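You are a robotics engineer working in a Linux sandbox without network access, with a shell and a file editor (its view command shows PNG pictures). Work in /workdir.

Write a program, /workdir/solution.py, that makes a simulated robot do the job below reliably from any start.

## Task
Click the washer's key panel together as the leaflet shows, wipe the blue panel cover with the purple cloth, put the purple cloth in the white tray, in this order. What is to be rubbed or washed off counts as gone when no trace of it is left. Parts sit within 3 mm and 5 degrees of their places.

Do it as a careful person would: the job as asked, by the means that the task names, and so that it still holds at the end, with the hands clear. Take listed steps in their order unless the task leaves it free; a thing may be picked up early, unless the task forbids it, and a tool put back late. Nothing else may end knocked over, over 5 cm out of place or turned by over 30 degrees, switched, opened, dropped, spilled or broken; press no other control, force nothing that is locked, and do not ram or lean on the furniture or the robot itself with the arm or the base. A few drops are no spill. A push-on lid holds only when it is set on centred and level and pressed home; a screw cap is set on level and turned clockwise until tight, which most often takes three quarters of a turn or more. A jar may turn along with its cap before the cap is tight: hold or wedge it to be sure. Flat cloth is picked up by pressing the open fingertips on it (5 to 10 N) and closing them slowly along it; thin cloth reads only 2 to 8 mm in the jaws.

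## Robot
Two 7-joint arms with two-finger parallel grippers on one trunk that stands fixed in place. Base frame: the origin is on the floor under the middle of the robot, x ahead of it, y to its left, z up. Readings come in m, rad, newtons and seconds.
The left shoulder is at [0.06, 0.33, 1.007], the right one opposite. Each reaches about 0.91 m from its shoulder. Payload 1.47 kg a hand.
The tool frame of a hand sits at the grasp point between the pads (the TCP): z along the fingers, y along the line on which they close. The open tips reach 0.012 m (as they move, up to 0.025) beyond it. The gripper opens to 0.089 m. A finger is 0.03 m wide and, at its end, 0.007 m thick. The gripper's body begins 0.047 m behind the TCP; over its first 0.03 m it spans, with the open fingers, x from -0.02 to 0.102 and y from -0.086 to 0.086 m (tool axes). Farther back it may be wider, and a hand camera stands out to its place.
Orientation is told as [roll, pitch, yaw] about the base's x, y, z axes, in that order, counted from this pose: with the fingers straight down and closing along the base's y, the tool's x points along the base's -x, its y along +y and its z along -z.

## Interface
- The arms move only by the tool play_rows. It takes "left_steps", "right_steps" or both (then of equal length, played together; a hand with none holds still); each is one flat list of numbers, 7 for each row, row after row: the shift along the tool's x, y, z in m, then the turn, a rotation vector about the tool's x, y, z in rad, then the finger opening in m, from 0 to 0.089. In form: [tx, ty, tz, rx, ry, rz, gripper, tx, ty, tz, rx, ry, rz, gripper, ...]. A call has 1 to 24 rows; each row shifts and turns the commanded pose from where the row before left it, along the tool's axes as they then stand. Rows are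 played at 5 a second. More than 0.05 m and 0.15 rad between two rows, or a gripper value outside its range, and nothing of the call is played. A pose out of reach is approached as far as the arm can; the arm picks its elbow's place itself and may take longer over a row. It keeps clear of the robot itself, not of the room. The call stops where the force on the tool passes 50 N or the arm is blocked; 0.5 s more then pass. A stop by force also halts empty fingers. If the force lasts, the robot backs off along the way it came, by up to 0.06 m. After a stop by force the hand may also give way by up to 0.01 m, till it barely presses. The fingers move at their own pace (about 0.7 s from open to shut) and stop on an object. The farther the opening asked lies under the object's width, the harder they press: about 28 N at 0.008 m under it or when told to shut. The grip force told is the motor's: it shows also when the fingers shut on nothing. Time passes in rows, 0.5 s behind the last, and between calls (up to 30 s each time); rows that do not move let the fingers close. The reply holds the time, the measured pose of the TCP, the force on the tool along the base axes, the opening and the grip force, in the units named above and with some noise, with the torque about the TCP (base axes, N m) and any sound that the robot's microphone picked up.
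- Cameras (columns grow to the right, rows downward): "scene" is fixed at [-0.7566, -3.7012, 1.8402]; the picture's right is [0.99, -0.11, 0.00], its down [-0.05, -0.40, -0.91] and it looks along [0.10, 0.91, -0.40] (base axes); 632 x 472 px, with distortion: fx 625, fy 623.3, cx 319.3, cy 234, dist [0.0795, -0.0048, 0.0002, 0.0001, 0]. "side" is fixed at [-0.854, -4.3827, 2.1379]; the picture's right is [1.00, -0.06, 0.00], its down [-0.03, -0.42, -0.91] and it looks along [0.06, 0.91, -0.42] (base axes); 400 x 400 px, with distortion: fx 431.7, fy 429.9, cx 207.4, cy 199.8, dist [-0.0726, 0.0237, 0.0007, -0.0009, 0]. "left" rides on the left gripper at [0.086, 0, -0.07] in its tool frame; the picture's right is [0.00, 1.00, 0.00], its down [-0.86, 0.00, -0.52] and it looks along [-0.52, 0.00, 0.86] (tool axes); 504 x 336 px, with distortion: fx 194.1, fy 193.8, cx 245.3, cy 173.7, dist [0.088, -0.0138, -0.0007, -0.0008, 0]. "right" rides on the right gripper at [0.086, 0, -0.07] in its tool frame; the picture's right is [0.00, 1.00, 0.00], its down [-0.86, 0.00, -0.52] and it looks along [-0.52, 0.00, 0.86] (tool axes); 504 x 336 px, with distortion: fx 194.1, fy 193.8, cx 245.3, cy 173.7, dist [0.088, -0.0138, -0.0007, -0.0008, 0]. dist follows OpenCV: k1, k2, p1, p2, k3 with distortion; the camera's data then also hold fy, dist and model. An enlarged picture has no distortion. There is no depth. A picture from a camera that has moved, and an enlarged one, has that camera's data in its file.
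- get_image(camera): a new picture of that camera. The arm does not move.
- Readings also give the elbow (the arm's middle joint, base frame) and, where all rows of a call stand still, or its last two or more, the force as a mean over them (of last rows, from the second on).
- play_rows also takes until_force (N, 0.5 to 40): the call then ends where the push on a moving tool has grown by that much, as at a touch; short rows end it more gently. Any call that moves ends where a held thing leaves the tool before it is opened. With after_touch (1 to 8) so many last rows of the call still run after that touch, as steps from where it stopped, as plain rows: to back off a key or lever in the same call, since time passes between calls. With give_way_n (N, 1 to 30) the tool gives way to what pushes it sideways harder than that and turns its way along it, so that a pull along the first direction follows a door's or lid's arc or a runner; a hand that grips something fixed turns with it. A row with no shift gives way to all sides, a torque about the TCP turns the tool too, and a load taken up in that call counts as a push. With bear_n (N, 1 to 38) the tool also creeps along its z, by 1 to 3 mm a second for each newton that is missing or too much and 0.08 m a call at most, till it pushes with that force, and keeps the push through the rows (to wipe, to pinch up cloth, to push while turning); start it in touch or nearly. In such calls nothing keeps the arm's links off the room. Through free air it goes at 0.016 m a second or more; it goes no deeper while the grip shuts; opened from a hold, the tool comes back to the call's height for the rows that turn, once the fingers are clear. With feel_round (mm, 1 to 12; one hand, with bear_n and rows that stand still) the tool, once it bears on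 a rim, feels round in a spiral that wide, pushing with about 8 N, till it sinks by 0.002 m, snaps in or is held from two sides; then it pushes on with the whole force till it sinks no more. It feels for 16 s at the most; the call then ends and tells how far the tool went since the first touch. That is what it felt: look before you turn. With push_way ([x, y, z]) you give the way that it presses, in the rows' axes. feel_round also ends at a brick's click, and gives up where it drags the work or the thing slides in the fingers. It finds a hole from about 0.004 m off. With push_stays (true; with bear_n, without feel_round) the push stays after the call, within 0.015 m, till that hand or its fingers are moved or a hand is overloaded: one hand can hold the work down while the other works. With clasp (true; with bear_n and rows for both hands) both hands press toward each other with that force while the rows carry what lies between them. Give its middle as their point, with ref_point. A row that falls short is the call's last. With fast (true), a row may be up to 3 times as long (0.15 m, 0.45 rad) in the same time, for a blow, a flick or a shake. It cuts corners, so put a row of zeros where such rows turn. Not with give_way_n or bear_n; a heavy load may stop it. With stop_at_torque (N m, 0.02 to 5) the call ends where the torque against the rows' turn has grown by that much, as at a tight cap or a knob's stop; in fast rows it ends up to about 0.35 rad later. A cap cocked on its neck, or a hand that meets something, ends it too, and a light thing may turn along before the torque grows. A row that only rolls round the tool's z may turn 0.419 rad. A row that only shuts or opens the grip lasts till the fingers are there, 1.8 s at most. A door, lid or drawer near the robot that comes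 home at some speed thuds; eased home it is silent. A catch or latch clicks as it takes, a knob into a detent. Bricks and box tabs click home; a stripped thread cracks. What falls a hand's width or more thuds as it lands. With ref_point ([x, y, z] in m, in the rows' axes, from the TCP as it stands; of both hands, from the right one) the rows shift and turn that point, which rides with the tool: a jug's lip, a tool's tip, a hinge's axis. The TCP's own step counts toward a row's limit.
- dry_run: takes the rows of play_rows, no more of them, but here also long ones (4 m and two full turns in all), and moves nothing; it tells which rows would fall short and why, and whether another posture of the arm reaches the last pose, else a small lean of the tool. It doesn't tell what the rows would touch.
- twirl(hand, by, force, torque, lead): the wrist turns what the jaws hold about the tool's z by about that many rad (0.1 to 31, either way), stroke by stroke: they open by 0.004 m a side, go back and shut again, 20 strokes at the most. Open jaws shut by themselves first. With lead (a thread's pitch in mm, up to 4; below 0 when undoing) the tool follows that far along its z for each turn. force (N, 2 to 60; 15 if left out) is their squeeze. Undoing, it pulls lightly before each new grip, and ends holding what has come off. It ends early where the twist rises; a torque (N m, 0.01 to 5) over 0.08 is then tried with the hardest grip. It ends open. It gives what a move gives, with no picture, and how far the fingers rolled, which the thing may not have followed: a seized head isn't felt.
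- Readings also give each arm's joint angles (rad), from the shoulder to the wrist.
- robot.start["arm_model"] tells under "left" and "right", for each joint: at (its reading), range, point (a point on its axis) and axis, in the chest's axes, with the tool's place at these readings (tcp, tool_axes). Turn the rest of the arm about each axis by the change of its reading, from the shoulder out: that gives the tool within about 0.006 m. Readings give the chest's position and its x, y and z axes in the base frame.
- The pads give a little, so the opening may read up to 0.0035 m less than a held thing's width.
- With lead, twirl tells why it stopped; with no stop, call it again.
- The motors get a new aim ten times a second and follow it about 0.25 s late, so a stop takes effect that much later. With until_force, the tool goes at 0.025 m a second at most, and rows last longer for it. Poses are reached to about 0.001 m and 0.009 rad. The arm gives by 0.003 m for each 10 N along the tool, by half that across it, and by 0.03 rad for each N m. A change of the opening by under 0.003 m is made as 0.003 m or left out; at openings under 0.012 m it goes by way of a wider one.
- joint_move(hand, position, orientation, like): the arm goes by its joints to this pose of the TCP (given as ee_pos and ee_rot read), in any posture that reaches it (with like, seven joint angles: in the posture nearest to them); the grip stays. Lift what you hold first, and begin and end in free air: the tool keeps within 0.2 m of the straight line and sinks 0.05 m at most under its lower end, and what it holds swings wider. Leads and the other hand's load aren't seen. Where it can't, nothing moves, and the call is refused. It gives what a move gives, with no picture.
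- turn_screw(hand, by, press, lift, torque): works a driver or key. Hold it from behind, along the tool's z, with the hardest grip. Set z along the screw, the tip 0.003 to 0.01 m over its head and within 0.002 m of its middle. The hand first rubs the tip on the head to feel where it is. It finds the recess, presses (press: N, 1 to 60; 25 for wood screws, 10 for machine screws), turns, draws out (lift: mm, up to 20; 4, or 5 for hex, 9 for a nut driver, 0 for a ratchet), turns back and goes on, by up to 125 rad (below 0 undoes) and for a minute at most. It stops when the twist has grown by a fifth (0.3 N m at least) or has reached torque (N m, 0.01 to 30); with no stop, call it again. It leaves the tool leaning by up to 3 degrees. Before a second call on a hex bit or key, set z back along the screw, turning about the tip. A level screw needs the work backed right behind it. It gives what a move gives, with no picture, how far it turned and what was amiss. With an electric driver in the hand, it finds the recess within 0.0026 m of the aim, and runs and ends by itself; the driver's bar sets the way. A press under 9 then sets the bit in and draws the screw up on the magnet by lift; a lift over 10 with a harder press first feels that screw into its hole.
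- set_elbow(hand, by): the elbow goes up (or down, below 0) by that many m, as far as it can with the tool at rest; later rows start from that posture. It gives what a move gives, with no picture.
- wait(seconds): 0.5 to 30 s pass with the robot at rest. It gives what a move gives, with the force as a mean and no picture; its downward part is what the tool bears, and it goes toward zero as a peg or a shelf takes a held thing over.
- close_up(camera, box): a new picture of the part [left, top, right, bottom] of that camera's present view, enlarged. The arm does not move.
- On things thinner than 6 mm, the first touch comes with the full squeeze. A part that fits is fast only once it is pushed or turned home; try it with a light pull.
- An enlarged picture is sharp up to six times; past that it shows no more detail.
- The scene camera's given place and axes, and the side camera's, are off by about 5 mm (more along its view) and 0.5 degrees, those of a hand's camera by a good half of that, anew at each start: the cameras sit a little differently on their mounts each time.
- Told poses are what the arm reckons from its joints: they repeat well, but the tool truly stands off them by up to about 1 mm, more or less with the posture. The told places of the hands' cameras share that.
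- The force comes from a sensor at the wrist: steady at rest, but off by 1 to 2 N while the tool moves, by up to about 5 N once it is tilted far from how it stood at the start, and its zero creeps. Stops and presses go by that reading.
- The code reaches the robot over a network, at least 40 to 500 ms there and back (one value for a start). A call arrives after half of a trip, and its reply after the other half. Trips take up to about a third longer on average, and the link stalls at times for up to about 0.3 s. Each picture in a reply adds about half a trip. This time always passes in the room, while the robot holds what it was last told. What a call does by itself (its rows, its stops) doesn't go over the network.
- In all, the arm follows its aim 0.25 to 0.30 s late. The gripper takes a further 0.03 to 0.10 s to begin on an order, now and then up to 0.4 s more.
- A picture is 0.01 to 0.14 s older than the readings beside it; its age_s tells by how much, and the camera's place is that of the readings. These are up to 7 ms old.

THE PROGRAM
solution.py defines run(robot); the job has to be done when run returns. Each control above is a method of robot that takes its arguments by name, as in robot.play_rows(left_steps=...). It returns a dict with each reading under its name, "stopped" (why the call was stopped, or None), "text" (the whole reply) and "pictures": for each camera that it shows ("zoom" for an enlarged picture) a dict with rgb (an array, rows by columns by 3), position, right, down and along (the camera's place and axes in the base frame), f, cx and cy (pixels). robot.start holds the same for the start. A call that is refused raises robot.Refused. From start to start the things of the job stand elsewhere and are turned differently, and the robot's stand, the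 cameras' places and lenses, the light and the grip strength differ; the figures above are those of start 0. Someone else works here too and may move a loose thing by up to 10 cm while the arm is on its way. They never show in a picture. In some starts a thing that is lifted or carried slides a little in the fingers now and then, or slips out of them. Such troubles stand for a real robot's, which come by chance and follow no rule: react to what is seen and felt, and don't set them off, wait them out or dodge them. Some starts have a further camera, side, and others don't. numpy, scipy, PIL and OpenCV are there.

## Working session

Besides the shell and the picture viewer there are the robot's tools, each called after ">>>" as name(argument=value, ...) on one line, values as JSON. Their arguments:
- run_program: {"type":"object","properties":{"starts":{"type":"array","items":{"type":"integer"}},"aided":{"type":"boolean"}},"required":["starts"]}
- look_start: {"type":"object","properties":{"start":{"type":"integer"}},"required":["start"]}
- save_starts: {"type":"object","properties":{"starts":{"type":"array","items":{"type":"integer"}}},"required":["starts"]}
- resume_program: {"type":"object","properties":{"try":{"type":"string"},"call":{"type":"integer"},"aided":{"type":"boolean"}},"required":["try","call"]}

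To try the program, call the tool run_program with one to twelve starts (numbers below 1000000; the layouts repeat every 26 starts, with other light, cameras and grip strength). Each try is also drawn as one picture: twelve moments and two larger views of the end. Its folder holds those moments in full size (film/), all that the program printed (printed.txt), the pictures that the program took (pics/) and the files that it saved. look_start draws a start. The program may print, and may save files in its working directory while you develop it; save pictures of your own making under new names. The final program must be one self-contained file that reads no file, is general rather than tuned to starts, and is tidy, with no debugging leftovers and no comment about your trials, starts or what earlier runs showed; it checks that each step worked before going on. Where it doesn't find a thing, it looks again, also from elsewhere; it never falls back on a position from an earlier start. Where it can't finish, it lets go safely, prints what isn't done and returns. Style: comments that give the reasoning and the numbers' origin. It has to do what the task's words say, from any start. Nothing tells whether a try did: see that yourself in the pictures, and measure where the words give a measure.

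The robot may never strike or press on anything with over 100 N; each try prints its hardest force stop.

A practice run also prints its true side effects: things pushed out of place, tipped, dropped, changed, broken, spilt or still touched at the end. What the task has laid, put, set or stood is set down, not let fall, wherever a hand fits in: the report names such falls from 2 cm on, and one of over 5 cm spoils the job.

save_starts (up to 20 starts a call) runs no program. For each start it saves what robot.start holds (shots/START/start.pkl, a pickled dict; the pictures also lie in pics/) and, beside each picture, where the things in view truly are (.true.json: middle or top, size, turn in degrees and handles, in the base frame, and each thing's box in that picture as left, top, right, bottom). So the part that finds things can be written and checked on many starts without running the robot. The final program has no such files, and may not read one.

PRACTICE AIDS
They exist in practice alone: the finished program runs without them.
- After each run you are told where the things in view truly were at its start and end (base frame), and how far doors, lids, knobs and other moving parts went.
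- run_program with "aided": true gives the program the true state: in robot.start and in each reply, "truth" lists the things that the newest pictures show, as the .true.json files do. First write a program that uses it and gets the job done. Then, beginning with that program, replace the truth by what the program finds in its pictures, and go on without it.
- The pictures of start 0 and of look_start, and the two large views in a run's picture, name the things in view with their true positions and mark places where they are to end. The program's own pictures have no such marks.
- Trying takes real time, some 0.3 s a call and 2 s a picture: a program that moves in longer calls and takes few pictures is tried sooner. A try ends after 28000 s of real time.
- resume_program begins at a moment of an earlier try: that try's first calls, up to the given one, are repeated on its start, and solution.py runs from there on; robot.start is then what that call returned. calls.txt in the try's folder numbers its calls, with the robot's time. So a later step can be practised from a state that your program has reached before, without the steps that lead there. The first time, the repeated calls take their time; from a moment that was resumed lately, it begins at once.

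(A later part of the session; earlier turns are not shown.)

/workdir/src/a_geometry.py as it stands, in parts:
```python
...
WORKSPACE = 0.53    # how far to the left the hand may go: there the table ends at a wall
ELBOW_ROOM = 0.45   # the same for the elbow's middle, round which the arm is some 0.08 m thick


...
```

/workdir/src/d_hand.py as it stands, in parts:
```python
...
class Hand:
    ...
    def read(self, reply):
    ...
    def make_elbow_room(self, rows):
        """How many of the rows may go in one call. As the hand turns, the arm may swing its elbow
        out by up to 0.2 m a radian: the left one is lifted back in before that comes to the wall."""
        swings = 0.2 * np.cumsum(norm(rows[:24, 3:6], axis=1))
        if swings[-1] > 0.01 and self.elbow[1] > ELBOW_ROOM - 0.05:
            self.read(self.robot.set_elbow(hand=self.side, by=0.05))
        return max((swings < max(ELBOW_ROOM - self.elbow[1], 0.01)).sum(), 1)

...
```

>>> run_program(starts=[127,88,92,104,99,103], aided=true)

```text
start 127: the program ran to its end; ended at 735 s after 463 calls; force stops 0; side effects: none; picture: runs/068_start127/film.png
truly, at the start (base frame, m): green circuit board middle [0.644, 0.061, 0.747], turned -90.0 degrees; black display block middle [0.741, -0.273, 0.746], turned -69.0 degrees; blue panel cover middle [0.554, 0.114, 0.747], turned -93.0 degrees; silver key cap middle [0.682, -0.162, 0.75], turned -171.0 degrees; silver key cap middle [0.555, -0.154, 0.75], turned 165.0 degrees; silver key cap middle [0.686, -0.356, 0.75], turned 165.0 degrees; silver key cap middle [0.655, -0.209, 0.75], turned 159.0 degrees; red key cap middle [0.555, -0.223, 0.75], turned 150.0 degrees; green key cap middle [0.661, -0.295, 0.75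], turned -149.0 degrees; purple cloth middle [0.62, 0.382, 0.743], its own corners [[0.53, 0.426, 0.742], [0.531, 0.425, 0.745], [0.71, 0.421, 0.745], [0.709, 0.424, 0.742]], 56% lying open; panel tray top [0.86, 0.385, 0.744], turned -90.0 degrees
truly, at the end (base frame, m): green circuit board middle [0.759, 0.051, 0.767], turned -90.0 degrees; black display block middle [0.759, 0.156, 0.769], turned -90.0 degrees; blue panel cover middle [0.759, 0.05, 0.772], turned -90.0 degrees; silver key cap middle [0.759, 0.011, 0.779], turned -112.0 degrees; silver key cap middle [0.759, -0.049, 0.778], turned 180.0 degrees; silver key cap middle [0.759, 0.041, 0.778], turned -169.0 degrees; silver key cap middle [0.759, -0.019, 0.778], turned 173.0 degrees; red key cap middle [0.759, -0.082, 0.778], turned -178.0 degrees; green key cap middle [0.759, -0.114, 0.778], turned -118.0 degrees; purple cloth middle [0.88, 0.372, 0.759], its own corners [[0.875, 0.374, 0.746], [0.864, 0.366, 0.747], [0.854, 0.429, 0.746], [0.858, 0.401, 0.745]], 30% lying open; panel tray top [0.86, 0.385, 0.744], turned -90.0 degrees; white tray middle [0.86, 0.385, 0.755], turned -90.0 degrees; beige panel shell middle [0.759, 0.05, 0.764], turned -90.0 degrees
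{'e': 0.4029, 'ups': 1, 'leant': 0, 'done': 12}

start 88: the program ran to its end; ended at 726 s after 478 calls; force stops 0; side effects: none; picture: runs/068_start88/film.png
truly, at the start (base frame, m): green circuit board middle [0.668, 0.043, 0.747], turned -90.0 degrees; black display block middle [0.773, -0.267, 0.746], turned -89.0 degrees; blue panel cover middle [0.567, 0.123, 0.747], turned -82.0 degrees; silver key cap middle [0.718, -0.223, 0.75], turned 145.0 degrees; silver key cap middle [0.585, -0.107, 0.75], turned 168.0 degrees; silver key cap middle [0.577, -0.313, 0.75], turned -150.0 degrees; silver key cap middle [0.711, -0.282, 0.75], turned 177.0 degrees; red key cap middle [0.606, -0.227, 0.75], turned -147.0 degrees; green key cap middle [0.64, -0.303, 0.75], turned -144.0 degrees; purple cloth middle [0.62, 0.382, 0.743], its own corners [[0.53, 0.426, 0.742], [0.531, 0.425, 0.745], [0.71, 0.421, 0.745], [0.709, 0.424, 0.742]], 56% lying open; panel tray top [0.86, 0.385, 0.744], turned -90.0 degrees
truly, at the end (base frame, m): green circuit board middle [0.759, 0.05, 0.767], turned -90.0 degrees; black display block middle [0.759, 0.155, 0.769], turned -90.0 degrees; blue panel cover middle [0.759, 0.05, 0.772], turned -90.0 degrees; silver key cap middle [0.759, -0.02, 0.778], turned 146.0 degrees; silver key cap middle [0.759, -0.05, 0.778], turned -175.0 degrees; silver key cap middle [0.759, 0.01, 0.778], turned -119.0 degrees; silver key cap middle [0.759, 0.04, 0.778], turned -170.0 degrees; red key cap middle [0.759, -0.083, 0.778], turned -117.0 degrees; green key cap middle [0.759, -0.115, 0.778], turned -170.0 degrees; purple cloth middle [0.879, 0.379, 0.758], its own corners [[0.857, 0.386, 0.746], [0.859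, 0.346, 0.745], [0.849, 0.436, 0.746], [0.856, 0.396, 0.745]], 32% lying open; panel tray top [0.86, 0.385, 0.744], turned -90.0 degrees; white tray middle [0.86, 0.385, 0.755], turned -90.0 degrees; beige panel shell middle [0.759, 0.05, 0.764], turned -90.0 degrees
[534]   the jaws did not close on the cap
{'e': 0.429, 'ups': 2, 'leant': 0, 'done': 12}

start 92: the program ran to its end; ended at 742 s after 489 calls; force stops 0; side effects: none; picture: runs/068_start92/film.png
truly, at the start (base frame, m): green circuit board middle [0.658, 0.096, 0.747], turned -90.0 degrees; black display block middle [0.733, -0.302, 0.746], turned -97.0 degrees; blue panel cover middle [0.576, 0.07, 0.747], turned -85.0 degrees; silver key cap middle [0.605, -0.159, 0.75], turned 157.0 degrees; silver key cap middle [0.67, -0.217, 0.75], turned -154.0 degrees; silver key cap middle [0.661, -0.39, 0.75], turned 177.0 degrees; silver key cap middle [0.638, -0.27, 0.75], turned 169.0 degrees; red key cap middle [0.561, -0.188, 0.75], turned 175.0 degrees; green key cap middle [0.644, -0.338, 0.75], turned -163.0 degrees; purple cloth middle [0.62, 0.382, 0.743], its own corners [[0.53, 0.426, 0.742], [0.531, 0.425, 0.745], [0.71, 0.421, 0.745], [0.709, 0.424, 0.742]], 56% lying open; panel tray top [0.86, 0.385, 0.744], turned -90.0 degrees; beige panel shell middle [0.76, 0.05, 0.764], turned -90.0 degrees
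truly, at the end (base frame, m): green circuit board middle [0.761, 0.051, 0.767], turned -90.0 degrees; black display block middle [0.761, 0.156, 0.769], turned -89.0 degrees; blue panel cover middle [0.761, 0.05, 0.772], turned -90.0 degrees; purple cloth middle [0.879, 0.379, 0.76], its own corners [[0.871, 0.375, 0.745], [0.855, 0.376, 0.747], [0.855, 0.434, 0.746], [0.86, 0.403, 0.745]], 29% lying open; panel tray top [0.86, 0.385, 0.744], turned -90.0 degrees; white tray middle [0.86, 0.385, 0.755], turned -90.0 degrees; beige panel shell middle [0.761, 0.05, 0.764], turned -90.0 degrees
[362]   the jaws did not close on the cap
{'e': 0.4092, 'ups': 2, 'leant': 0, 'done': 12}

start 104: the program ran to its end; ended at 935 s after 524 calls; force stops 0; side effects: none; picture: runs/068_start104/film.png
truly, at the start (base frame, m): green circuit board middle [0.65, 0.036, 0.747], turned -90.0 degrees; black display block middle [0.75, -0.283, 0.746], turned -55.0 degrees; blue panel cover middle [0.563, 0.092, 0.747], turned -85.0 degrees; silver key cap middle [0.556, -0.198, 0.75], turned -162.0 degrees; silver key cap middle [0.704, -0.192, 0.75], turned -167.0 degrees; silver key cap middle [0.62, -0.25, 0.75], turned -166.0 degrees; silver key cap middle [0.575, -0.249, 0.75], turned -175.0 degrees; red key cap middle [0.644, -0.185, 0.75], turned 168.0 degrees; green key cap middle [0.645, -0.314, 0.75], turned 165.0 degrees; purple cloth middle [0.62, 0.382, 0.743], its own corners [[0.53, 0.426, 0.742], [0.531, 0.425, 0.745], [0.71, 0.421, 0.745], [0.709, 0.424, 0.742]], 56% lying open; panel tray top [0.86, 0.385, 0.744], turned -90.0 degrees; teal t-shirt middle [0.771, -0.689, 0.742], its own corners (two of the hem, then the upper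 outer ends) [[0.565, -0.887, 0.742], [0.518, -0.557, 0.742], [0.85, -0.424, 0.743], [0.92, -0.923, 0.743]], the middle of its top edge [0.972, -0.661, 0.742], 100% lying open
truly, at the end (base frame, m): green circuit board middle [0.76, 0.051, 0.767], turned -90.0 degrees; black display block middle [0.76, 0.156, 0.769], turned -90.0 degrees; blue panel cover middle [0.76, 0.05, 0.772], turned -90.0 degrees; purple cloth middle [0.875, 0.362, 0.761], its own corners [[0.86, 0.397, 0.748], [0.862, 0.385, 0.746], [0.854, 0.43, 0.746], [0.863, 0.395, 0.751]], 30% lying open; panel tray top [0.86, 0.385, 0.744], turned -90.0 degrees; white tray middle [0.86, 0.385, 0.755], turned -90.0 degrees; beige panel shell middle [0.76, 0.05, 0.764], turned -90.0 degrees
[412]   the blue cover slipped out of the fingers
[618]   the jaws did not close on the cap
{'e': 0.4059, 'ups': 1, 'leant': 0, 'done': 12}

start 99: the program ran to its end; ended at 703 s after 477 calls; force stops 0; side effects: none; picture: runs/068_start99/film.png
truly, at the start (base frame, m): green circuit board middle [0.657, 0.045, 0.747], turned -94.0 degrees; black display block middle [0.733, -0.251, 0.746], turned -75.0 degrees; blue panel cover middle [0.553, 0.04, 0.747], turned -88.0 degrees; silver key cap middle [0.58, -0.274, 0.75], turned -176.0 degrees; silver key cap middle [0.657, -0.183, 0.75], turned 177.0 degrees; silver key cap middle [0.628, -0.374, 0.75], turned -164.0 degrees; silver key cap middle [0.622, -0.294, 0.75], turned -175.0 degrees; red key cap middle [0.618, -0.181, 0.75], turned 147.0 degrees; green key cap middle [0.684, -0.35, 0.75], turned 151.0 degrees; purple cloth middle [0.62, 0.382, 0.743], its own corners [[0.53, 0.426, 0.742], [0.531, 0.425,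 0.745], [0.71, 0.421, 0.745], [0.709, 0.424, 0.742]], 56% lying open; panel tray top [0.86, 0.385, 0.744], turned -90.0 degrees; teal t-shirt middle [0.771, -0.689, 0.742], its own corners (two of the hem, then the upper outer ends) [[0.565, -0.887, 0.742], [0.518, -0.557, 0.742], [0.85, -0.424, 0.743], [0.92, -0.923, 0.743]], the middle of its top edge [0.972, -0.661, 0.742], 100% lying open
truly, at the end (base frame, m): green circuit board middle [0.76, 0.051, 0.767], turned -90.0 degrees; black display block middle [0.76, 0.156, 0.769], turned -90.0 degrees; blue panel cover middle [0.76, 0.05, 0.772], turned -90.0 degrees; silver key cap middle [0.76, -0.019, 0.778], turned -152.0 degrees; silver key cap middle [0.76, -0.049, 0.778], turned -169.0 degrees; silver key cap middle [0.76, 0.011, 0.778], turned 168.0 degrees; silver key cap middle [0.76, 0.041, 0.778], turned -145.0 degrees; red key cap middle [0.76, -0.082, 0.778], turned 162.0 degrees; green key cap middle [0.76, -0.114, 0.778], turned -178.0 degrees; purple cloth middle [0.884, 0.377, 0.757], its own corners [[0.864, 0.359, 0.745], [0.854, 0.353, 0.747], [0.865, 0.438, 0.749], [0.867, 0.436, 0.745]], 27% lying open; panel tray top [0.86, 0.385, 0.744], turned -90.0 degrees; white tray middle [0.86, 0.385, 0.755], turned -90.0 degrees; beige panel shell middle [0.76, 0.05, 0.764], turned -90.0 degrees
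{'e': 0.3961, 'ups': 0, 'leant': 0, 'done': 12}

start 103: the program ran to its end; ended at 851 s after 473 calls; force stops 0; side effects: none; picture: runs/068_start103/film.png
truly, at the start (base frame, m): green circuit board middle [0.646, 0.048, 0.747], turned -90.0 degrees; black display block middle [0.761, -0.28, 0.746], turned -60.0 degrees; blue panel cover middle [0.555, 0.109, 0.747], turned -92.0 degrees; silver key cap middle [0.532, -0.235, 0.75], turned 170.0 degrees; silver key cap middle [0.698, -0.202, 0.75], turned -169.0 degrees; silver key cap middle [0.714, -0.372, 0.75], turned -175.0 degrees; silver key cap middle [0.619, -0.283, 0.75], turned 179.0 degrees; red key cap middle [0.614, -0.234, 0.75], turned -153.0 degrees; green key cap middle [0.667, -0.264, 0.75], turned -146.0 degrees; purple cloth middle [0.62, 0.382, 0.743], its own corners [[0.53, 0.426, 0.742], [0.531, 0.425, 0.745], [0.71, 0.421, 0.745], [0.709, 0.424, 0.742]], 56% lying open; panel tray top [0.86, 0.385, 0.744], turned -90.0 degrees; beige panel shell middle [0.76, 0.05, 0.764], turned -90.0 degrees
truly, at the end (base frame, m): green circuit board middle [0.759, 0.051, 0.767], turned -90.0 degrees; black display block middle [0.76, 0.156, 0.769], turned -90.0 degrees; blue panel cover middle [0.759, 0.05, 0.772], turned -90.0 degrees; purple cloth middle [0.877, 0.38, 0.757], its own corners [[0.876, 0.376, 0.745], [0.857, 0.36, 0.745], [0.849, 0.43, 0.751], [0.848, 0.408, 0.745]], 28% lying open; panel tray top [0.86, 0.385, 0.744], turned -90.0 degrees; white tray middle [0.86, 0.385, 0.755], turned -90.0 degrees; beige panel shell middle [0.759, 0.05, 0.764], turned -90.0 degrees
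{'e': 0.4471, 'ups': 3, 'leant': 0, 'done': 12}
```

```bash
cd /workdir; cp solution_v4_final.py solution.py; for d in runs/068_*; do echo $d; grep -E "ELBOW|LEANT" $d/log.txt | cut -c1-90 | awk '{$1=$1};1' | tr '\n' '|'; echo; done; n=$(grep -n "ELBOW 0.44" runs/068_start103/log.txt | head -1 | cut -d: -f1); sed -n "1,\$p" runs/068_start103/log.txt | head -$((n+14)) | tail -34 | grep -v " fit " | sed -E 's/ d=.*q=/ q=/; s/  +/ /g' | cut -c1-170
```

```text
runs/068_start103
0 0.0 ELBOW 0.447 __init__<__init__|1 1.1 ELBOW 0.43 make_elbow_room<face_forward|1 1.1 ELBOW UP -> 0.43|2 2.2 ELBOW 0.419 face_forward<prepare|3 3.6 ELBOW UP -> 0.383|19 29.8 ELBOW 0.423 travel<calibrate|20 31.4 ELBOW UP -> 0.352|
runs/068_start104
0 0.0 ELBOW 0.393 __init__<__init__|18 23.4 ELBOW 0.406 travel<calibrate|21 25.3 ELBOW UP -> 0.303|
runs/068_start127
12 18.6 ELBOW 0.403 travel<calibrate|13 20.3 ELBOW UP -> 0.302|
runs/068_start88
13 18.9 ELBOW 0.395 travel<calibrate|14 20.3 ELBOW 0.429 travel<calibrate|15 21.7 ELBOW UP -> 0.356|16 23.3 ELBOW 0.4 travel<calibrate|19 25.1 ELBOW UP -> 0.317|
runs/068_start92
0 0.0 ELBOW 0.401 __init__<__init__|1 0.9 ELBOW 0.401 make_elbow_room<face_forward|1 0.9 ELBOW UP -> 0.401|2 1.8 ELBOW 0.392 face_forward<prepare|19 26.6 ELBOW 0.409 travel<calibrate|22 28.8 ELBOW UP -> 0.302|
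runs/068_start99
0 0.0 ELBOW 0.396 __init__<__init__|
 0 0.0 ELBOW 0.447 __init__<__init__
 1 1.1 ELBOW 0.43 make_elbow_room<face_forward
 1 1.1 ELBOW UP -> 0.43
 2 2.2 ELBOW 0.419 face_forward<prepare
 3 3.6 ELBOW UP -> 0.383
 11 13.2 L face_forward<prepare n=12 p=[ 377.9 265.6 1093.3] a=[ 0.1 -0.1 0.1] q=[-0.2 -0.5 0.3 2.2 0.1 1.5 0.1] e=0.30
 12 16.4 R face_forward<prepare n=12 p=[ 450.5 -107.2 1037.1] a=[ 0.1 -0.1 0.2] q=[ 0.4 -0.1 0.1 2. 0. 1.3 0.5] e=-0.32
 14 21.2 L travel<survey n=10 p=[583.6 80.2 955.4] a=[-0. 31. -0.3] q=[-0.2 0.2 0.7 2.1 -0.7 0.5 1. ] e=0.31
 15 21.2 PIC 1 left survey<calibrate []
 19 29.8 ELBOW 0.423 travel<calibrate
 20 31.4 ELBOW UP -> 0.352
```

```bash
cd /workdir; for s in 88 92 104; do f=runs/068_start$s/log.txt; n=$(grep -n "did not close on the cap" $f | head -1 | cut -d: -f1); echo "== $s"; sed -n "$((n-9)),$((n+32))p" $f | grep -E "fit cap|jaws<take|touch<take|#####" | sed -E 's/ q=\[[^]]*\]//; s/ d=\[[^]]*\]//; s/ moved.*share/ share/; s/  +/ /g' | cut -c1-150 | awk 'NR<=5 || /jaws<take/' | head -7; done
```

```text
== 88
 379 528.9 R touch<take n=6 p=[ 640.2 -302.7 778. ] a=[-29.9 23.8 -0.1] gap=32.0 F=[ 0.2 -0.5 0.1] e=-0.35
 381 531.8 R jaws<take n=4 p=[ 640.1 -302.7 777.9] a=[-29.9 23.8 -0.1] gap=0.0 F=[ 0.2 -0.6 0.1] e=-0.35
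 382 533.6 R jaws<take n=4 p=[ 640.1 -302.7 777.9] a=[-29.9 23.8 -0.1] gap=32.0 F=[ 0.1 -0.6 0.2] e=-0.35
 382 533.6 ##### the jaws did not close on the cap
 396 551.6 R touch<take n=6 p=[ 637.3 -375.9 777.3] a=[29.9 23.9 0.4] gap=31.6 F=[0. 0. 0.3] e=-0.50
 398 554.2 R jaws<take n=4 p=[ 637.2 -376.2 777.3] a=[29.9 23.9 0.3] gap=19.6 F=[ 0. -0.1 0.3] e=-0.50
== 92
 261 356.7 R touch<take n=6 p=[ 638.7 -270.5 777.7] a=[-30.3 23.9 0.2] gap=31.7 F=[0.2 0.1 0.1] e=-0.30
 263 359.6 R jaws<take n=4 p=[ 638.6 -270.2 777.4] a=[-30.2 23.9 0.2] gap=0.0 F=[0.4 0.2 0.1] e=-0.30
 264 361.5 R jaws<take n=4 p=[ 638.6 -270.1 777.4] a=[-30.2 23.9 0.2] gap=31.9 F=[0.5 0.4 0.2] e=-0.30
 264 361.5 ##### the jaws did not close on the cap
 276 376.1 R touch<take n=6 p=[ 701.4 -296.6 776.7] a=[-15. 24.1 -0.2] gap=32.3 F=[0.5 0.2 0.3] e=-0.33
 278 379.1 R jaws<take n=4 p=[ 701.3 -296.6 776.8] a=[-15. 24.1 -0.2] gap=19.6 F=[0.5 0.2 0.2] e=-0.33
== 104
 328 614.0 R touch<take n=6 p=[ 574.1 -249.1 777.3] a=[-30.1 23.9 0.1] gap=31.5 F=[-0.6 -0.2 -0.5] e=-0.30
 330 616.6 R jaws<take n=4 p=[ 573.9 -249.2 777.3] a=[-30.1 23.9 0.1] gap=0.0 F=[-0.6 -0.4 -0.3] e=-0.30
 331 618.2 R jaws<take n=4 p=[ 573.9 -249.2 777.3] a=[-30.1 23.9 0.1] gap=31.8 F=[-0.5 -0.5 -0.3] e=-0.30
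 331 618.2 ##### the jaws did not close on the cap
 345 634.0 R touch<take n=6 p=[ 520.2 -278.2 777.8] a=[-30. 24.2 0.2] gap=31.5 F=[-0.6 -0.4 -0.3] e=-0.35
 347 636.6 R jaws<take n=4 p=[ 520.1 -278.2 777.9] a=[-30. 24.2 0.2] gap=19.6 F=[-0.6 -0.3 -0.1] e=-0.35
```

```bash
cd /workdir; python3 - <<'E'
p='src/a_geometry.py'; s=open(p).read()
old='ELBOW_ROOM = 0.45   # the same for the elbow\'s middle, round which the arm is some 0.08 m thick\n'
new='ELBOW_ROOM = 0.45   # the same for the middle of the elbow, which stands out by up to 0.08 m\n'
assert old in s; open(p,'w').write(s.replace(old,new))
p='src/d_hand.py'; s=open(p).read()
old='''        out by up to 0.2 m a radian: the left one is lifted back in before that comes to the wall."""'''
new='''        out by up to 0.2 m a radian: the left one is lifted back in before it comes to the wall."""'''
assert old in s; open(p,'w').write(s.replace(old,new))
E
./build.sh; cp -r src src_v5; cp solution.py solution_v5_final.py; md5sum solution.py; diff solution.py solution_v4_final.py; (python3 -m pyflakes solution.py || true) 2>&1 | head; grep -n -i -E "open\(|pickle|truth|debug|trial|start [0-9]" solution.py | head; awk 'length>125' solution.py | wc -l; sed -n 1,25p solution.py
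```

```text
built 1877 lines
63f0999b68567a0b1c801e1aa33306d7  solution.py
142d141
< ELBOW_ROOM = 0.45   # the same for the middle of the elbow, which stands out by up to 0.08 m
689,696d687
<     def make_elbow_room(self, rows):
<         """How many of the rows may go in one call. As the hand turns, the arm may swing its elbow
<         out by up to 0.2 m a radian: the left one is lifted back in before it comes to the wall."""
<         swings = 0.2 * np.cumsum(norm(rows[:24, 3:6], axis=1))
<         if swings[-1] > 0.01 and self.elbow[1] > ELBOW_ROOM - 0.05:
<             self.read(self.robot.set_elbow(hand=self.side, by=0.05))
<         return max((swings < max(ELBOW_ROOM - self.elbow[1], 0.01)).sum(), 1)
< 
698,700c689,691
<         self.parked, rows = False, np.array(rows, float)
<         while len(rows):
<             batch, rows = np.split(rows, [self.make_elbow_room(rows)])
---
>         self.parked = False
>         for first in range(0, len(rows), 24):
>             batch = np.array(rows[first:first + 24], float)
python3.13: No module named pyflakes
0
"""Click the washer's key panel together, wipe its cover, and lay the cloth in the tray.

The leaflet's order: circuit board on the shell's two pins, display on the board's header,
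cover on the shell, four silver caps in the first four holes, then red (POWER) and green (START).

Only the hand cameras are used. A part is first found by its colour, then measured by fitting
a model of its edges. Each hand measures its own targets, so that the small errors of its arm
cancel between the thing it holds and the place where that thing goes.

Poses are in metres in the base frame. Figures on a part are in millimetres in its own frame:
u along it (from the display's end to the keys' end), v across it, w up from its underside.
"""
from itertools import chain, product

import cv2
import numpy as np
from scipy.optimize import least_squares
from scipy.spatial import ConvexHull, QhullError
from scipy.spatial.transform import Rotation

MM = 0.001
DEG = np.pi / 180
UP = np.array([0.0, 0.0, 1.0])
norm = np.linalg.norm
```

>>> run_program(starts=[134,135,136,137,138,139,140,141,142,143,144,145])

```text
start 134: the program ran to its end; ended at 757 s after 475 calls; force stops 0; side effects: none; picture: runs/069_start134/film.png
truly, at the start (base frame, m): green circuit board middle [0.669, 0.061, 0.747], turned -91.0 degrees; black display block middle [0.744, -0.309, 0.746], turned -118.0 degrees; blue panel cover middle [0.592, 0.033, 0.747], turned -90.0 degrees; silver key cap middle [0.625, -0.264, 0.75], turned -147.0 degrees; silver key cap middle [0.649, -0.147, 0.75], turned 179.0 degrees; silver key cap middle [0.723, -0.192, 0.75], turned -179.0 degrees; silver key cap middle [0.649, -0.187, 0.75], turned 178.0 degrees; red key cap middle [0.568, -0.217, 0.75], turned -162.0 degrees; green key cap middle [0.769, -0.22, 0.75], turned 171.0 degrees; purple cloth middle [0.62, 0.382, 0.743], its own corners [[0.53, 0.426, 0.742], [0.531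, 0.425, 0.745], [0.71, 0.421, 0.745], [0.709, 0.424, 0.742]], 56% lying open; panel tray top [0.86, 0.385, 0.744], turned -90.0 degrees
truly, at the end (base frame, m): green circuit board middle [0.76, 0.05, 0.767], turned -90.0 degrees; black display block middle [0.76, 0.155, 0.769], turned -90.0 degrees; blue panel cover middle [0.76, 0.05, 0.772], turned -90.0 degrees; purple cloth middle [0.879, 0.37, 0.76], its own corners [[0.876, 0.371, 0.746], [0.858, 0.381, 0.747], [0.859, 0.432, 0.759], [0.864, 0.401, 0.745]], 28% lying open; panel tray top [0.86, 0.385, 0.744], turned -90.0 degrees; white tray middle [0.86, 0.385, 0.755], turned -90.0 degrees; beige panel shell middle [0.76, 0.05, 0.764], turned -90.0 degrees
Done: the board on its pins
Done: the display on its header
Done: the cover on the shell
Done: the silver cap in hole 1
Done: the silver cap in hole 2
Done: the silver cap in hole 3
Done: the silver cap in hole 4
Done: the red cap in hole 5
Done: the green cap in hole 6
Done: the check of the caps
Done: the cover wiped
Done: the cloth in the tray

start 135: the program ran to its end; ended at 851 s after 520 calls; force stops 0; side effects: none; picture: runs/069_start135/film.png
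truly, at the start (base frame, m): green circuit board middle [0.662, 0.09, 0.747], turned -85.0 degrees; black display block middle [0.772, -0.276, 0.746], turned -67.0 degrees; blue panel cover middle [0.578, 0.108, 0.747], turned -90.0 degrees; silver key cap middle [0.557, -0.249, 0.75], turned -180.0 degrees; silver key cap middle [0.673, -0.128, 0.75], turned 146.0 degrees; silver key cap middle [0.686, -0.192, 0.75], turned -180.0 degrees; silver key cap middle [0.641, -0.258, 0.75], turned 163.0 degrees; red key cap middle [0.543, -0.146, 0.75], turned -144.0 degrees; green key cap middle [0.65, -0.347, 0.75], turned -163.0 degrees; purple cloth middle [0.62, 0.382, 0.743], its own corners [[0.53, 0.426, 0.742], [0.531, 0.425, 0.745], [0.71, 0.421, 0.745], [0.709, 0.424, 0.742]], 56% lying open; panel tray top [0.86, 0.385, 0.744], turned -90.0 degrees; beige panel shell middle [0.76, 0.05, 0.764], turned -90.0 degrees
truly, at the end (base frame, m): green circuit board middle [0.76, 0.05, 0.767], turned -90.0 degrees; black display block middle [0.76, 0.155, 0.769], turned -90.0 degrees; blue panel cover middle [0.759, 0.05, 0.772], turned -90.0 degrees; silver key cap middle [0.76, -0.05, 0.778], turned -150.0 degrees; silver key cap middle [0.76, -0.02, 0.778], turned 148.0 degrees; silver key cap middle [0.76, 0.041, 0.779], turned -166.0 degrees; silver key cap middle [0.76, 0.01, 0.778], turned -171.0 degrees; red key cap middle [0.759, -0.083, 0.778], turned -131.0 degrees; green key cap middle [0.759, -0.115, 0.778], turned -134.0 degrees; purple cloth middle [0.876, 0.378, 0.758], its own corners [[0.858, 0.402, 0.746], [0.857, 0.335, 0.746], [0.85, 0.432, 0.747], [0.853, 0.407, 0.745]], 32% lying open; panel tray top [0.86, 0.385, 0.744], turned -90.0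 degrees; white tray middle [0.86, 0.385, 0.755], turned -90.0 degrees; beige panel shell middle [0.759, 0.05, 0.764], turned -90.0 degrees
Done: the board on its pins
  the jaws did not close on the black display
  the black display slipped out of the fingers
Done: the display on its header
Done: the cover on the shell
Done: the silver cap in hole 1
Done: the silver cap in hole 2
Done: the silver cap in hole 3
Done: the silver cap in hole 4
Done: the red cap in hole 5
Done: the green cap in hole 6
Done: the check of the caps
Done: the cover wiped
Done: the cloth in the tray

start 136: the program ran to its end; ended at 826 s after 485 calls; force stops 0; side effects: none; picture: runs/069_start136/film.png
truly, at the start (base frame, m): green circuit board middle [0.661, 0.023, 0.747], turned -93.0 degrees; black display block middle [0.746, -0.263, 0.746], turned -84.0 degrees; blue panel cover middle [0.581, 0.012, 0.747], turned -89.0 degrees; silver key cap middle [0.591, -0.247, 0.75], turned -163.0 degrees; silver key cap middle [0.68, -0.203, 0.75], turned 176.0 degrees; silver key cap middle [0.547, -0.309, 0.75], turned -164.0 degrees; silver key cap middle [0.678, -0.254, 0.75], turned -164.0 degrees; red key cap middle [0.595, -0.205, 0.75], turned 180.0 degrees; green key cap middle [0.668, -0.343, 0.75], turned -176.0 degrees; purple cloth middle [0.62, 0.382, 0.743], its own corners [[0.53, 0.426, 0.742], [0.531, 0.425, 0.745], [0.71, 0.421, 0.745], [0.709, 0.424, 0.742]], 56% lying open; panel tray top [0.86, 0.385, 0.744], turned -90.0 degrees; teal t-shirt middle [0.771, -0.689, 0.742], its own corners (two of the hem, then the upper outer ends) [[0.565, -0.887, 0.742], [0.518, -0.557, 0.742], [0.85, -0.424, 0.743], [0.92, -0.923, 0.743]],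 the middle of its top edge [0.972, -0.661, 0.742], 100% lying open
truly, at the end (base frame, m): green circuit board middle [0.76, 0.051, 0.767], turned -90.0 degrees; black display block middle [0.76, 0.156, 0.769], turned -90.0 degrees; blue panel cover middle [0.76, 0.05, 0.772], turned -90.0 degrees; silver key cap middle [0.76, -0.019, 0.778], turned -134.0 degrees; silver key cap middle [0.76, -0.049, 0.778], turned -167.0 degrees; silver key cap middle [0.76, 0.041, 0.778], turned -140.0 degrees; silver key cap middle [0.76, 0.011, 0.778], turned -152.0 degrees; red key cap middle [0.76, -0.082, 0.778], turned -152.0 degrees; green key cap middle [0.76, -0.114, 0.778], turned -163.0 degrees; purple cloth middle [0.879, 0.377, 0.76], its own corners [[0.874, 0.377, 0.746], [0.858, 0.385, 0.747], [0.856, 0.433, 0.746], [0.856, 0.404, 0.745]], 29% lying open; panel tray top [0.86, 0.385, 0.744], turned -90.0 degrees; white tray middle [0.86, 0.385, 0.755], turned -90.0 degrees; beige panel shell middle [0.76, 0.05, 0.764], turned -90.0 degrees
Done: the board on its pins
Done: the display on its header
Done: the cover on the shell
Done: the silver cap in hole 1
Done: the silver cap in hole 2
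Done: the silver cap in hole 3
Done: the silver cap in hole 4
Done: the red cap in hole 5
  the jaws did not close on the cap
Done: the green cap in hole 6
Done: the check of the caps
Done: the cover wiped
Done: the cloth in the tray

start 137: the program ran to its end; ended at 706 s after 472 calls; force stops 0; side effects: none; picture: runs/069_start137/film.png
truly, at the start (base frame, m): green circuit board middle [0.667, 0.047, 0.747], turned -93.0 degrees; black display block middle [0.74, -0.298, 0.746], turned -111.0 degrees; blue panel cover middle [0.583, 0.028, 0.747], turned -87.0 degrees; silver key cap middle [0.598, -0.243, 0.75], turned -171.0 degrees; silver key cap middle [0.66, -0.202, 0.75], turned 155.0 degrees; silver key cap middle [0.58, -0.308, 0.75], turned 158.0 degrees; silver key cap middle [0.541, -0.246, 0.75], turned 179.0 degrees; red key cap middle [0.708, -0.202, 0.75], turned -148.0 degrees; green key cap middle [0.651, -0.276, 0.75], turned -173.0 degrees; purple cloth middle [0.62, 0.382, 0.743], its own corners [[0.53, 0.426, 0.742], [0.531, 0.425, 0.745], [0.71, 0.421, 0.745], [0.709, 0.424, 0.742]], 56% lying open; panel tray top [0.86, 0.385, 0.744], turned -90.0 degrees
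truly, at the end (base frame, m): green circuit board middle [0.76, 0.05, 0.767], turned -90.0 degrees; black display block middle [0.76, 0.155, 0.769], turned -90.0 degrees; blue panel cover middle [0.76, 0.05, 0.772], turned -90.0 degrees; purple cloth middle [0.878, 0.381, 0.759], its own corners [[0.858, 0.391, 0.746], [0.852, 0.357, 0.746], [0.854, 0.426, 0.745], [0.859, 0.4, 0.745]], 30% lying open; panel tray top [0.86, 0.385, 0.744], turned -90.0 degrees; white tray middle [0.86, 0.385, 0.755], turned -90.0 degrees; beige panel shell middle [0.76, 0.05, 0.764], turned -90.0 degrees
Done: the board on its pins
Done: the display on its header
Done: the cover on the shell
Done: the silver cap in hole 1
Done: the silver cap in hole 2
Done: the silver cap in hole 3
Done: the silver cap in hole 4
Done: the red cap in hole 5
Done: the green cap in hole 6
Done: the check of the caps
Done: the cover wiped
Done: the cloth in the tray

start 138: the program ran to its end; ended at 753 s after 491 calls; force stops 0; side effects: none; picture: runs/069_start138/film.png
truly, at the start (base frame, m): green circuit board middle [0.673, 0.119, 0.747], turned -93.0 degrees; black display block middle [0.738, -0.255, 0.746], turned -102.0 degrees; blue panel cover middle [0.573, 0.039, 0.747], turned -89.0 degrees; silver key cap middle [0.545, -0.217, 0.75], turned 146.0 degrees; silver key cap middle [0.664, -0.125, 0.75], turned -170.0 degrees; silver key cap middle [0.589, -0.354, 0.75], turned 167.0 degrees; silver key cap middle [0.614, -0.25, 0.75], turned -152.0 degrees; red key cap middle [0.679, -0.225, 0.75], turned -179.0 degrees; green key cap middle [0.657, -0.317, 0.75], turned 155.0 degrees; purple cloth middle [0.62, 0.382, 0.743], its own corners [[0.53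, 0.426, 0.742], [0.531, 0.425, 0.745], [0.71, 0.421, 0.745], [0.709, 0.424, 0.742]], 56% lying open; panel tray top [0.86, 0.385, 0.744], turned -90.0 degrees; teal t-shirt middle [0.771, -0.689, 0.742], its own corners (two of the hem, then the upper outer ends) [[0.565, -0.887, 0.742], [0.518, -0.557, 0.742], [0.85, -0.424, 0.743], [0.92, -0.923, 0.743]], the middle of its top edge [0.972, -0.661, 0.742], 100% lying open; beige panel shell middle [0.76, 0.05, 0.764], turned -90.0 degrees
truly, at the end (base frame, m): green circuit board middle [0.759, 0.05, 0.767], turned -90.0 degrees; black display block middle [0.76, 0.155, 0.769], turned -90.0 degrees; blue panel cover middle [0.76, 0.05, 0.772], turned -90.0 degrees; silver key cap middle [0.759, -0.05, 0.778], turned 175.0 degrees; silver key cap middle [0.759, 0.01, 0.778], turned -171.0 degrees; silver key cap middle [0.759, -0.02, 0.778], turned -150.0 degrees; silver key cap middle [0.759, 0.04, 0.778], turned -121.0 degrees; red key cap middle [0.759, -0.083, 0.778], turned -165.0 degrees; green key cap middle [0.759, -0.115, 0.778], turned -173.0 degrees; purple cloth middle [0.88, 0.367, 0.761], its own corners [[0.871, 0.404, 0.747], [0.869, 0.384, 0.745], [0.856, 0.435, 0.746], [0.868, 0.404, 0.75]], 30% lying open; panel tray top [0.86, 0.385, 0.744], turned -90.0 degrees; white tray middle [0.86, 0.385, 0.755], turned -90.0 degrees; beige panel shell middle [0.76, 0.05, 0.764], turned -90.0 degrees
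Done: the board on its pins
Done: the display on its header
Done: the cover on the shell
Done: the silver cap in hole 1
Done: the silver cap in hole 2
  the jaws did not close on the cap
Done: the silver cap in hole 3
Done: the silver cap in hole 4
Done: the red cap in hole 5
Done: the green cap in hole 6
Done: the check of the caps
Done: the cover wiped
Done: the cloth in the tray

start 139: the program ran to its end; ended at 748 s after 495 calls; force stops 0; side effects: none; picture: runs/069_start139/film.png
truly, at the start (base frame, m): green circuit board middle [0.656, 0.07, 0.747], turned -94.0 degrees; black display block middle [0.78, -0.306, 0.746], turned -64.0 degrees; blue panel cover middle [0.576, 0.098, 0.747], turned -90.0 degrees; silver key cap middle [0.549, -0.208, 0.75], turned -153.0 degrees; silver key cap middle [0.693, -0.191, 0.75], turned -156.0 degrees; silver key cap middle [0.547, -0.275, 0.75], turned 164.0 degrees; silver key cap middle [0.61, -0.157, 0.75], turned 177.0 degrees; red key cap middle [0.606, -0.244, 0.75], turned 173.0 degrees; green key cap middle [0.625, -0.315, 0.75], turned 177.0 degrees; purple cloth middle [0.62, 0.382, 0.743], its own corners [[0.529, 0.426, 0.742], [0.531, 0.425, 0.745], [0.71, 0.421, 0.745], [0.708, 0.424, 0.742]], 56% lying open; panel tray top [0.86, 0.385, 0.744], turned -90.0 degrees
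truly, at the end (base frame, m): green circuit board middle [0.76, 0.051, 0.767], turned -90.0 degrees; black display block middle [0.76, 0.156, 0.769], turned -90.0 degrees; blue panel cover middle [0.759, 0.051, 0.772], turned -90.0 degrees; purple cloth middle [0.877, 0.383, 0.758], its own corners [[0.854, 0.389, 0.746], [0.861, 0.343, 0.746], [0.844, 0.422, 0.745], [0.849, 0.397, 0.746]], 31% lying open; panel tray top [0.86, 0.385, 0.744], turned -90.0 degrees; white tray middle [0.86, 0.385, 0.755], turned -90.0 degrees; beige panel shell middle [0.759, 0.051, 0.764], turned -90.0 degrees
Done: the board on its pins
  the jaws did not close on the black display
Done: the display on its header
Done: the cover on the shell
Done: the silver cap in hole 1
Done: the silver cap in hole 2
Done: the silver cap in hole 3
Done: the silver cap in hole 4
Done: the red cap in hole 5
Done: the green cap in hole 6
Done: the check of the caps
Done: the cover wiped
Done: the cloth in the tray

start 140: the program ran to its end; ended at 820 s after 497 calls; force stops 0; side effects: none; picture: runs/069_start140/film.png
truly, at the start (base frame, m): green circuit board middle [0.668, 0.043, 0.747], turned -90.0 degrees; black display block middle [0.773, -0.267, 0.746], turned -89.0 degrees; blue panel cover middle [0.567, 0.123, 0.747], turned -82.0 degrees; silver key cap middle [0.718, -0.223, 0.75], turned 145.0 degrees; silver key cap middle [0.585, -0.107, 0.75], turned 168.0 degrees; silver key cap middle [0.577, -0.313, 0.75], turned -150.0 degrees; silver key cap middle [0.711, -0.282, 0.75], turned 177.0 degrees; red key cap middle [0.606, -0.227, 0.75], turned -147.0 degrees; green key cap middle [0.64, -0.302, 0.75], turned -144.0 degrees; purple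 cloth middle [0.62, 0.382, 0.743], its own corners [[0.529, 0.426, 0.742], [0.531, 0.425, 0.745], [0.71, 0.421, 0.745], [0.708, 0.424, 0.742]], 56% lying open; panel tray top [0.86, 0.385, 0.744], turned -90.0 degrees; beige panel shell middle [0.76, 0.05, 0.764], turned -90.0 degrees
truly, at the end (base frame, m): green circuit board middle [0.76, 0.051, 0.767], turned -90.0 degrees; black display block middle [0.76, 0.156, 0.769], turned -90.0 degrees; blue panel cover middle [0.76, 0.051, 0.772], turned -90.0 degrees; silver key cap middle [0.76, -0.019, 0.778], turned 136.0 degrees; silver key cap middle [0.76, -0.049, 0.778], turned -171.0 degrees; silver key cap middle [0.759, 0.041, 0.779], turned -119.0 degrees; silver key cap middle [0.76, 0.011, 0.778], turned -176.0 degrees; red key cap middle [0.76, -0.082, 0.778], turned -118.0 degrees; green key cap middle [0.76, -0.114, 0.778], turned -115.0 degrees; purple cloth middle [0.874, 0.376, 0.758], its own corners [[0.845, 0.389, 0.746], [0.856, 0.34, 0.746], [0.85, 0.429, 0.746], [0.849, 0.399, 0.745]], 30% lying open; panel tray top [0.86, 0.385, 0.744], turned -90.0 degrees; white tray middle [0.86, 0.385, 0.755], turned -90.0 degrees; beige panel shell middle [0.76, 0.051, 0.764], turned -90.0 degrees
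Done: the board on its pins
  the display lay beside its header and had to be slid on
Done: the display on its header
Done: the cover on the shell
Done: the silver cap in hole 1
Done: the silver cap in hole 2
Done: the silver cap in hole 3
Done: the silver cap in hole 4
Done: the red cap in hole 5
Done: the green cap in hole 6
Done: the check of the caps
Done: the cover wiped
Done: the cloth in the tray

start 141: the program ran to its end; ended at 683 s after 450 calls; force stops 0; side effects: none; picture: runs/069_start141/film.png
truly, at the start (base frame, m): green circuit board middle [0.651, 0.132, 0.747], turned -88.0 degrees; black display block middle [0.765, -0.233, 0.746], turned -96.0 degrees; blue panel cover middle [0.561, 0.012, 0.747], turned -87.0 degrees; silver key cap middle [0.711, -0.308, 0.75], turned 175.0 degrees; silver key cap middle [0.634, -0.19, 0.75], turned -154.0 degrees; silver key cap middle [0.702, -0.207, 0.75], turned 158.0 degrees; silver key cap middle [0.646, -0.146, 0.75], turned 175.0 degrees; red key cap middle [0.64, -0.241, 0.75], turned -170.0 degrees; green key cap middle [0.599, -0.29, 0.75], turned 149.0 degrees; purple cloth middle [0.62, 0.382, 0.743], its own corners [[0.53, 0.426, 0.742], [0.531, 0.425, 0.745], [0.71, 0.421, 0.745], [0.709, 0.424, 0.742]], 56% lying open; panel tray top [0.86, 0.385, 0.744], turned -90.0 degrees
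truly, at the end (base frame, m): green circuit board middle [0.76, 0.05, 0.767], turned -90.0 degrees; black display block middle [0.76, 0.155, 0.769], turned -90.0 degrees; blue panel cover middle [0.76, 0.05, 0.772], turned -90.0 degrees; silver key cap middle [0.76, 0.04, 0.778], turned -170.0 degrees; silver key cap middle [0.76, -0.05, 0.778], turned -137.0 degrees; silver key cap middle [0.76, 0.01, 0.778], turned 172.0 degrees; silver key cap middle [0.76, -0.02, 0.778], turned -170.0 degrees; red key cap middle [0.759, -0.083, 0.779], turned -139.0 degrees; green key cap middle [0.759, -0.115, 0.778], turned 180.0 degrees; purple cloth middle [0.885, 0.372, 0.759], its own corners [[0.863, 0.345, 0.746], [0.858, 0.338, 0.748], [0.856, 0.408, 0.745], [0.87, 0.358, 0.745]], 25% lying open; panel tray top [0.86, 0.385, 0.744], turned -90.0 degrees; white tray middle [0.86, 0.385, 0.755], turned -90.0 degrees; beige panel shell middle [0.76, 0.05, 0.764], turned -90.0 degrees
Done: the board on its pins
Done: the display on its header
Done: the cover on the shell
Done: the silver cap in hole 1
Done: the silver cap in hole 2
Done: the silver cap in hole 3
Done: the silver cap in hole 4
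Done: the red cap in hole 5
Done: the green cap in hole 6
Done: the check of the caps
Done: the cover wiped
Done: the cloth in the tray

start 142: the program ran to its end; ended at 815 s after 507 calls; force stops 0; side effects: none; picture: runs/069_start142/film.png
truly, at the start (base frame, m): green circuit board middle [0.662, 0.121, 0.747], turned -93.0 degrees; black display block middle [0.781, -0.289, 0.746], turned -59.0 degrees; blue panel cover middle [0.569, 0.092, 0.747], turned -86.0 degrees; silver key cap middle [0.611, -0.143, 0.75], turned 155.0 degrees; silver key cap middle [0.665, -0.153, 0.75], turned -171.0 degrees; silver key cap middle [0.595, -0.309, 0.75], turned 146.0 degrees; silver key cap middle [0.583, -0.259, 0.75], turned -159.0 degrees; red key cap middle [0.635, -0.207, 0.75], turned -163.0 degrees; green key cap middle [0.667, -0.355, 0.75], turned 170.0 degrees; purple cloth middle [0.62, 0.382, 0.743], its own corners [[0.53, 0.426, 0.742], [0.531, 0.425, 0.745], [0.71, 0.421, 0.745], [0.709, 0.424, 0.742]], 56% lying open; panel tray top [0.86, 0.385, 0.744], turned -90.0 degrees
truly, at the end (base frame, m): green circuit board middle [0.76, 0.05, 0.767], turned -90.0 degrees; black display block middle [0.76, 0.155, 0.769], turned -90.0 degrees; blue panel cover middle [0.759, 0.05, 0.772], turned -90.0 degrees; silver key cap middle [0.759, -0.05, 0.778], turned 170.0 degrees; silver key cap middle [0.759, -0.02, 0.778], turned -155.0 degrees; silver key cap middle [0.76, 0.04, 0.778], turned 174.0 degrees; silver key cap middle [0.759, 0.01, 0.778], turned -130.0 degrees; red key cap middle [0.759, -0.083, 0.778], turned -149.0 degrees; green key cap middle [0.759, -0.115, 0.778], turned -159.0 degrees; purple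 cloth middle [0.883, 0.381, 0.76], its own corners [[0.872, 0.381, 0.745], [0.859, 0.384, 0.747], [0.862, 0.434, 0.748], [0.868, 0.409, 0.745]], 27% lying open; panel tray top [0.86, 0.385, 0.744], turned -90.0 degrees; white tray middle [0.86, 0.385, 0.755], turned -90.0 degrees; beige panel shell middle [0.759, 0.05, 0.764], turned -90.0 degrees
Done: the board on its pins
  the jaws did not close on the black display
Done: the display on its header
Done: the cover on the shell
Done: the silver cap in hole 1
Done: the silver cap in hole 2
Done: the silver cap in hole 3
Done: the silver cap in hole 4
Done: the red cap in hole 5
Done: the green cap in hole 6
Done: the check of the caps
Done: the cover wiped
Done: the cloth in the tray

start 143: the program ran to its end; ended at 732 s after 470 calls; force stops 0; side effects: none; picture: runs/069_start143/film.png
truly, at the start (base frame, m): green circuit board middle [0.677, 0.131, 0.747], turned -91.0 degrees; black display block middle [0.719, -0.253, 0.746], turned -82.0 degrees; blue panel cover middle [0.572, 0.057, 0.747], turned -93.0 degrees; silver key cap middle [0.563, -0.258, 0.75], turned -158.0 degrees; silver key cap middle [0.643, -0.213, 0.75], turned -150.0 degrees; silver key cap middle [0.552, -0.333, 0.75], turned 143.0 degrees; silver key cap middle [0.627, -0.277, 0.75], turned -165.0 degrees; red key cap middle [0.667, -0.119, 0.75], turned -159.0 degrees; green key cap middle [0.54, -0.206, 0.75], turned -156.0 degrees; purple cloth middle [0.62, 0.382, 0.743], its own corners [[0.53, 0.426, 0.742], [0.531, 0.425, 0.745], [0.71, 0.421, 0.745], [0.709, 0.424, 0.742]], 56% lying open; panel tray top [0.86, 0.385, 0.744], turned -90.0 degrees; beige panel shell middle [0.76, 0.05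, 0.764], turned -90.0 degrees
truly, at the end (base frame, m): green circuit board middle [0.76, 0.051, 0.767], turned -90.0 degrees; black display block middle [0.76, 0.156, 0.769], turned -90.0 degrees; blue panel cover middle [0.76, 0.05, 0.772], turned -90.0 degrees; silver key cap middle [0.759, -0.049, 0.778], turned -128.0 degrees; red key cap middle [0.759, -0.082, 0.778], turned -158.0 degrees; purple cloth middle [0.876, 0.384, 0.759], its own corners [[0.852, 0.395, 0.747], [0.857, 0.387, 0.747], [0.849, 0.419, 0.745], [0.851, 0.402, 0.745]], 27% lying open; panel tray top [0.86, 0.385, 0.744], turned -90.0 degrees; white tray middle [0.86, 0.385, 0.755], turned -90.0 degrees; beige panel shell middle [0.76, 0.05, 0.764], turned -90.0 degrees
Done: the board on its pins
Done: the display on its header
Done: the cover on the shell
Done: the silver cap in hole 1
Done: the silver cap in hole 2
Done: the silver cap in hole 3
Done: the silver cap in hole 4
Done: the red cap in hole 5
Done: the green cap in hole 6
Done: the check of the caps
Done: the cover wiped
Done: the cloth in the tray

start 144: the program ran to its end; ended at 1123 s after 621 calls; force stops 0; side effects: none; picture: runs/069_start144/film.png
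truly, at the start (base frame, m): green circuit board middle [0.658, 0.096, 0.747], turned -90.0 degrees; black display block middle [0.733, -0.302, 0.746], turned -97.0 degrees; blue panel cover middle [0.576, 0.07, 0.747], turned -85.0 degrees; silver key cap middle [0.605, -0.158, 0.75], turned 157.0 degrees; silver key cap middle [0.67, -0.217, 0.75], turned -154.0 degrees; silver key cap middle [0.661, -0.39, 0.75], turned 177.0 degrees; silver key cap middle [0.638, -0.27, 0.75], turned 169.0 degrees; red key cap middle [0.561, -0.187, 0.75], turned 175.0 degrees; green key cap middle [0.644, -0.337, 0.75], turned -163.0 degrees; purple cloth middle [0.62, 0.382, 0.743], its own corners [[0.529, 0.426, 0.742], [0.531, 0.425, 0.745], [0.71, 0.421, 0.745], [0.708, 0.424, 0.742]], 56% lying open; panel tray top [0.86, 0.385, 0.744], turned -90.0 degrees; beige panel shell middle [0.76, 0.05, 0.764], turned -90.0 degrees
truly, at the end (base frame, m): green circuit board middle [0.76, 0.051, 0.767], turned -90.0 degrees; black display block middle [0.76, 0.156, 0.769], turned -90.0 degrees; blue panel cover middle [0.759, 0.051, 0.772], turned -90.0 degrees; purple cloth middle [0.877, 0.375, 0.76], its own corners [[0.871, 0.381, 0.745], [0.855, 0.391, 0.749], [0.856, 0.435, 0.761], [0.859, 0.41, 0.745]], 27% lying open; panel tray top [0.86, 0.385, 0.744], turned -90.0 degrees; white tray middle [0.86, 0.385, 0.755], turned -90.0 degrees; beige panel shell middle [0.759, 0.051, 0.764], turned -90.0 degrees
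Done: the board on its pins
  the black display slipped out of the fingers
Done: the display on its header
Done: the cover on the shell
  the cap slipped out of the fingers
Done: the silver cap in hole 1
  the cap slipped out of the fingers
  the silver cap has to be set upright in the open first
  the silver cap has to be set upright in the open first
Done: the silver cap in hole 2
  the jaws did not close on the cap
  the cap slipped out of the fingers
  the silver cap has to be set upright in the open first
Done: the silver cap in hole 3
Done: the silver cap in hole 4
Done: the red cap in hole 5
Done: the green cap in hole 6
Done: the check of the caps
Done: the cover wiped
Done: the cloth in the tray

start 145: the program ran to its end; ended at 821 s after 519 calls; force stops 0; side effects: none; picture: runs/069_start145/film.png
truly, at the start (base frame, m): green circuit board middle [0.654, 0.01, 0.747], turned -86.0 degrees; black display block middle [0.727, -0.29, 0.746], turned -90.0 degrees; blue panel cover middle [0.562, 0.047, 0.747], turned -95.0 degrees; silver key cap middle [0.6, -0.255, 0.75], turned 156.0 degrees; silver key cap middle [0.665, -0.204, 0.75], turned 159.0 degrees; silver key cap middle [0.721, -0.39, 0.75], turned 148.0 degrees; silver key cap middle [0.772, -0.24, 0.75], turned -170.0 degrees; red key cap middle [0.598, -0.199, 0.75], turned -164.0 degrees; green key cap middle [0.674, -0.247, 0.75], turned -163.0 degrees; purple cloth middle [0.62, 0.382, 0.743], its own corners [[0.53, 0.426, 0.742], [0.531, 0.425, 0.745], [0.71, 0.421, 0.745], [0.709, 0.424, 0.742]], 56% lying open; panel tray top [0.86, 0.385, 0.744], turned -90.0 degrees
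truly, at the end (base frame, m): green circuit board middle [0.761, 0.051, 0.767], turned -90.0 degrees; black display block middle [0.761, 0.156, 0.769], turned -90.0 degrees; blue panel cover middle [0.761, 0.05, 0.772], turned -90.0 degrees; purple cloth middle [0.88, 0.374, 0.758], its own corners [[0.874, 0.373, 0.746], [0.862, 0.341, 0.745], [0.845, 0.427, 0.746], [0.849, 0.4, 0.746]], 32% lying open; panel tray top [0.86, 0.385, 0.744], turned -90.0 degrees; white tray middle [0.86, 0.385, 0.755], turned -90.0 degrees; beige panel shell middle [0.761, 0.05, 0.764], turned -90.0 degrees
Done: the board on its pins
Done: the display on its header
Done: the cover on the shell
  the cap slipped out of the fingers
Done: the silver cap in hole 1
Done: the silver cap in hole 2
Done: the silver cap in hole 3
  the silver cap has to be set upright in the open first
  the silver cap has to be set upright in the open first
Done: the silver cap in hole 4
Done: the red cap in hole 5
Done: the green cap in hole 6
Done: the check of the caps
Done: the cover wiped
Done: the cloth in the tray
```

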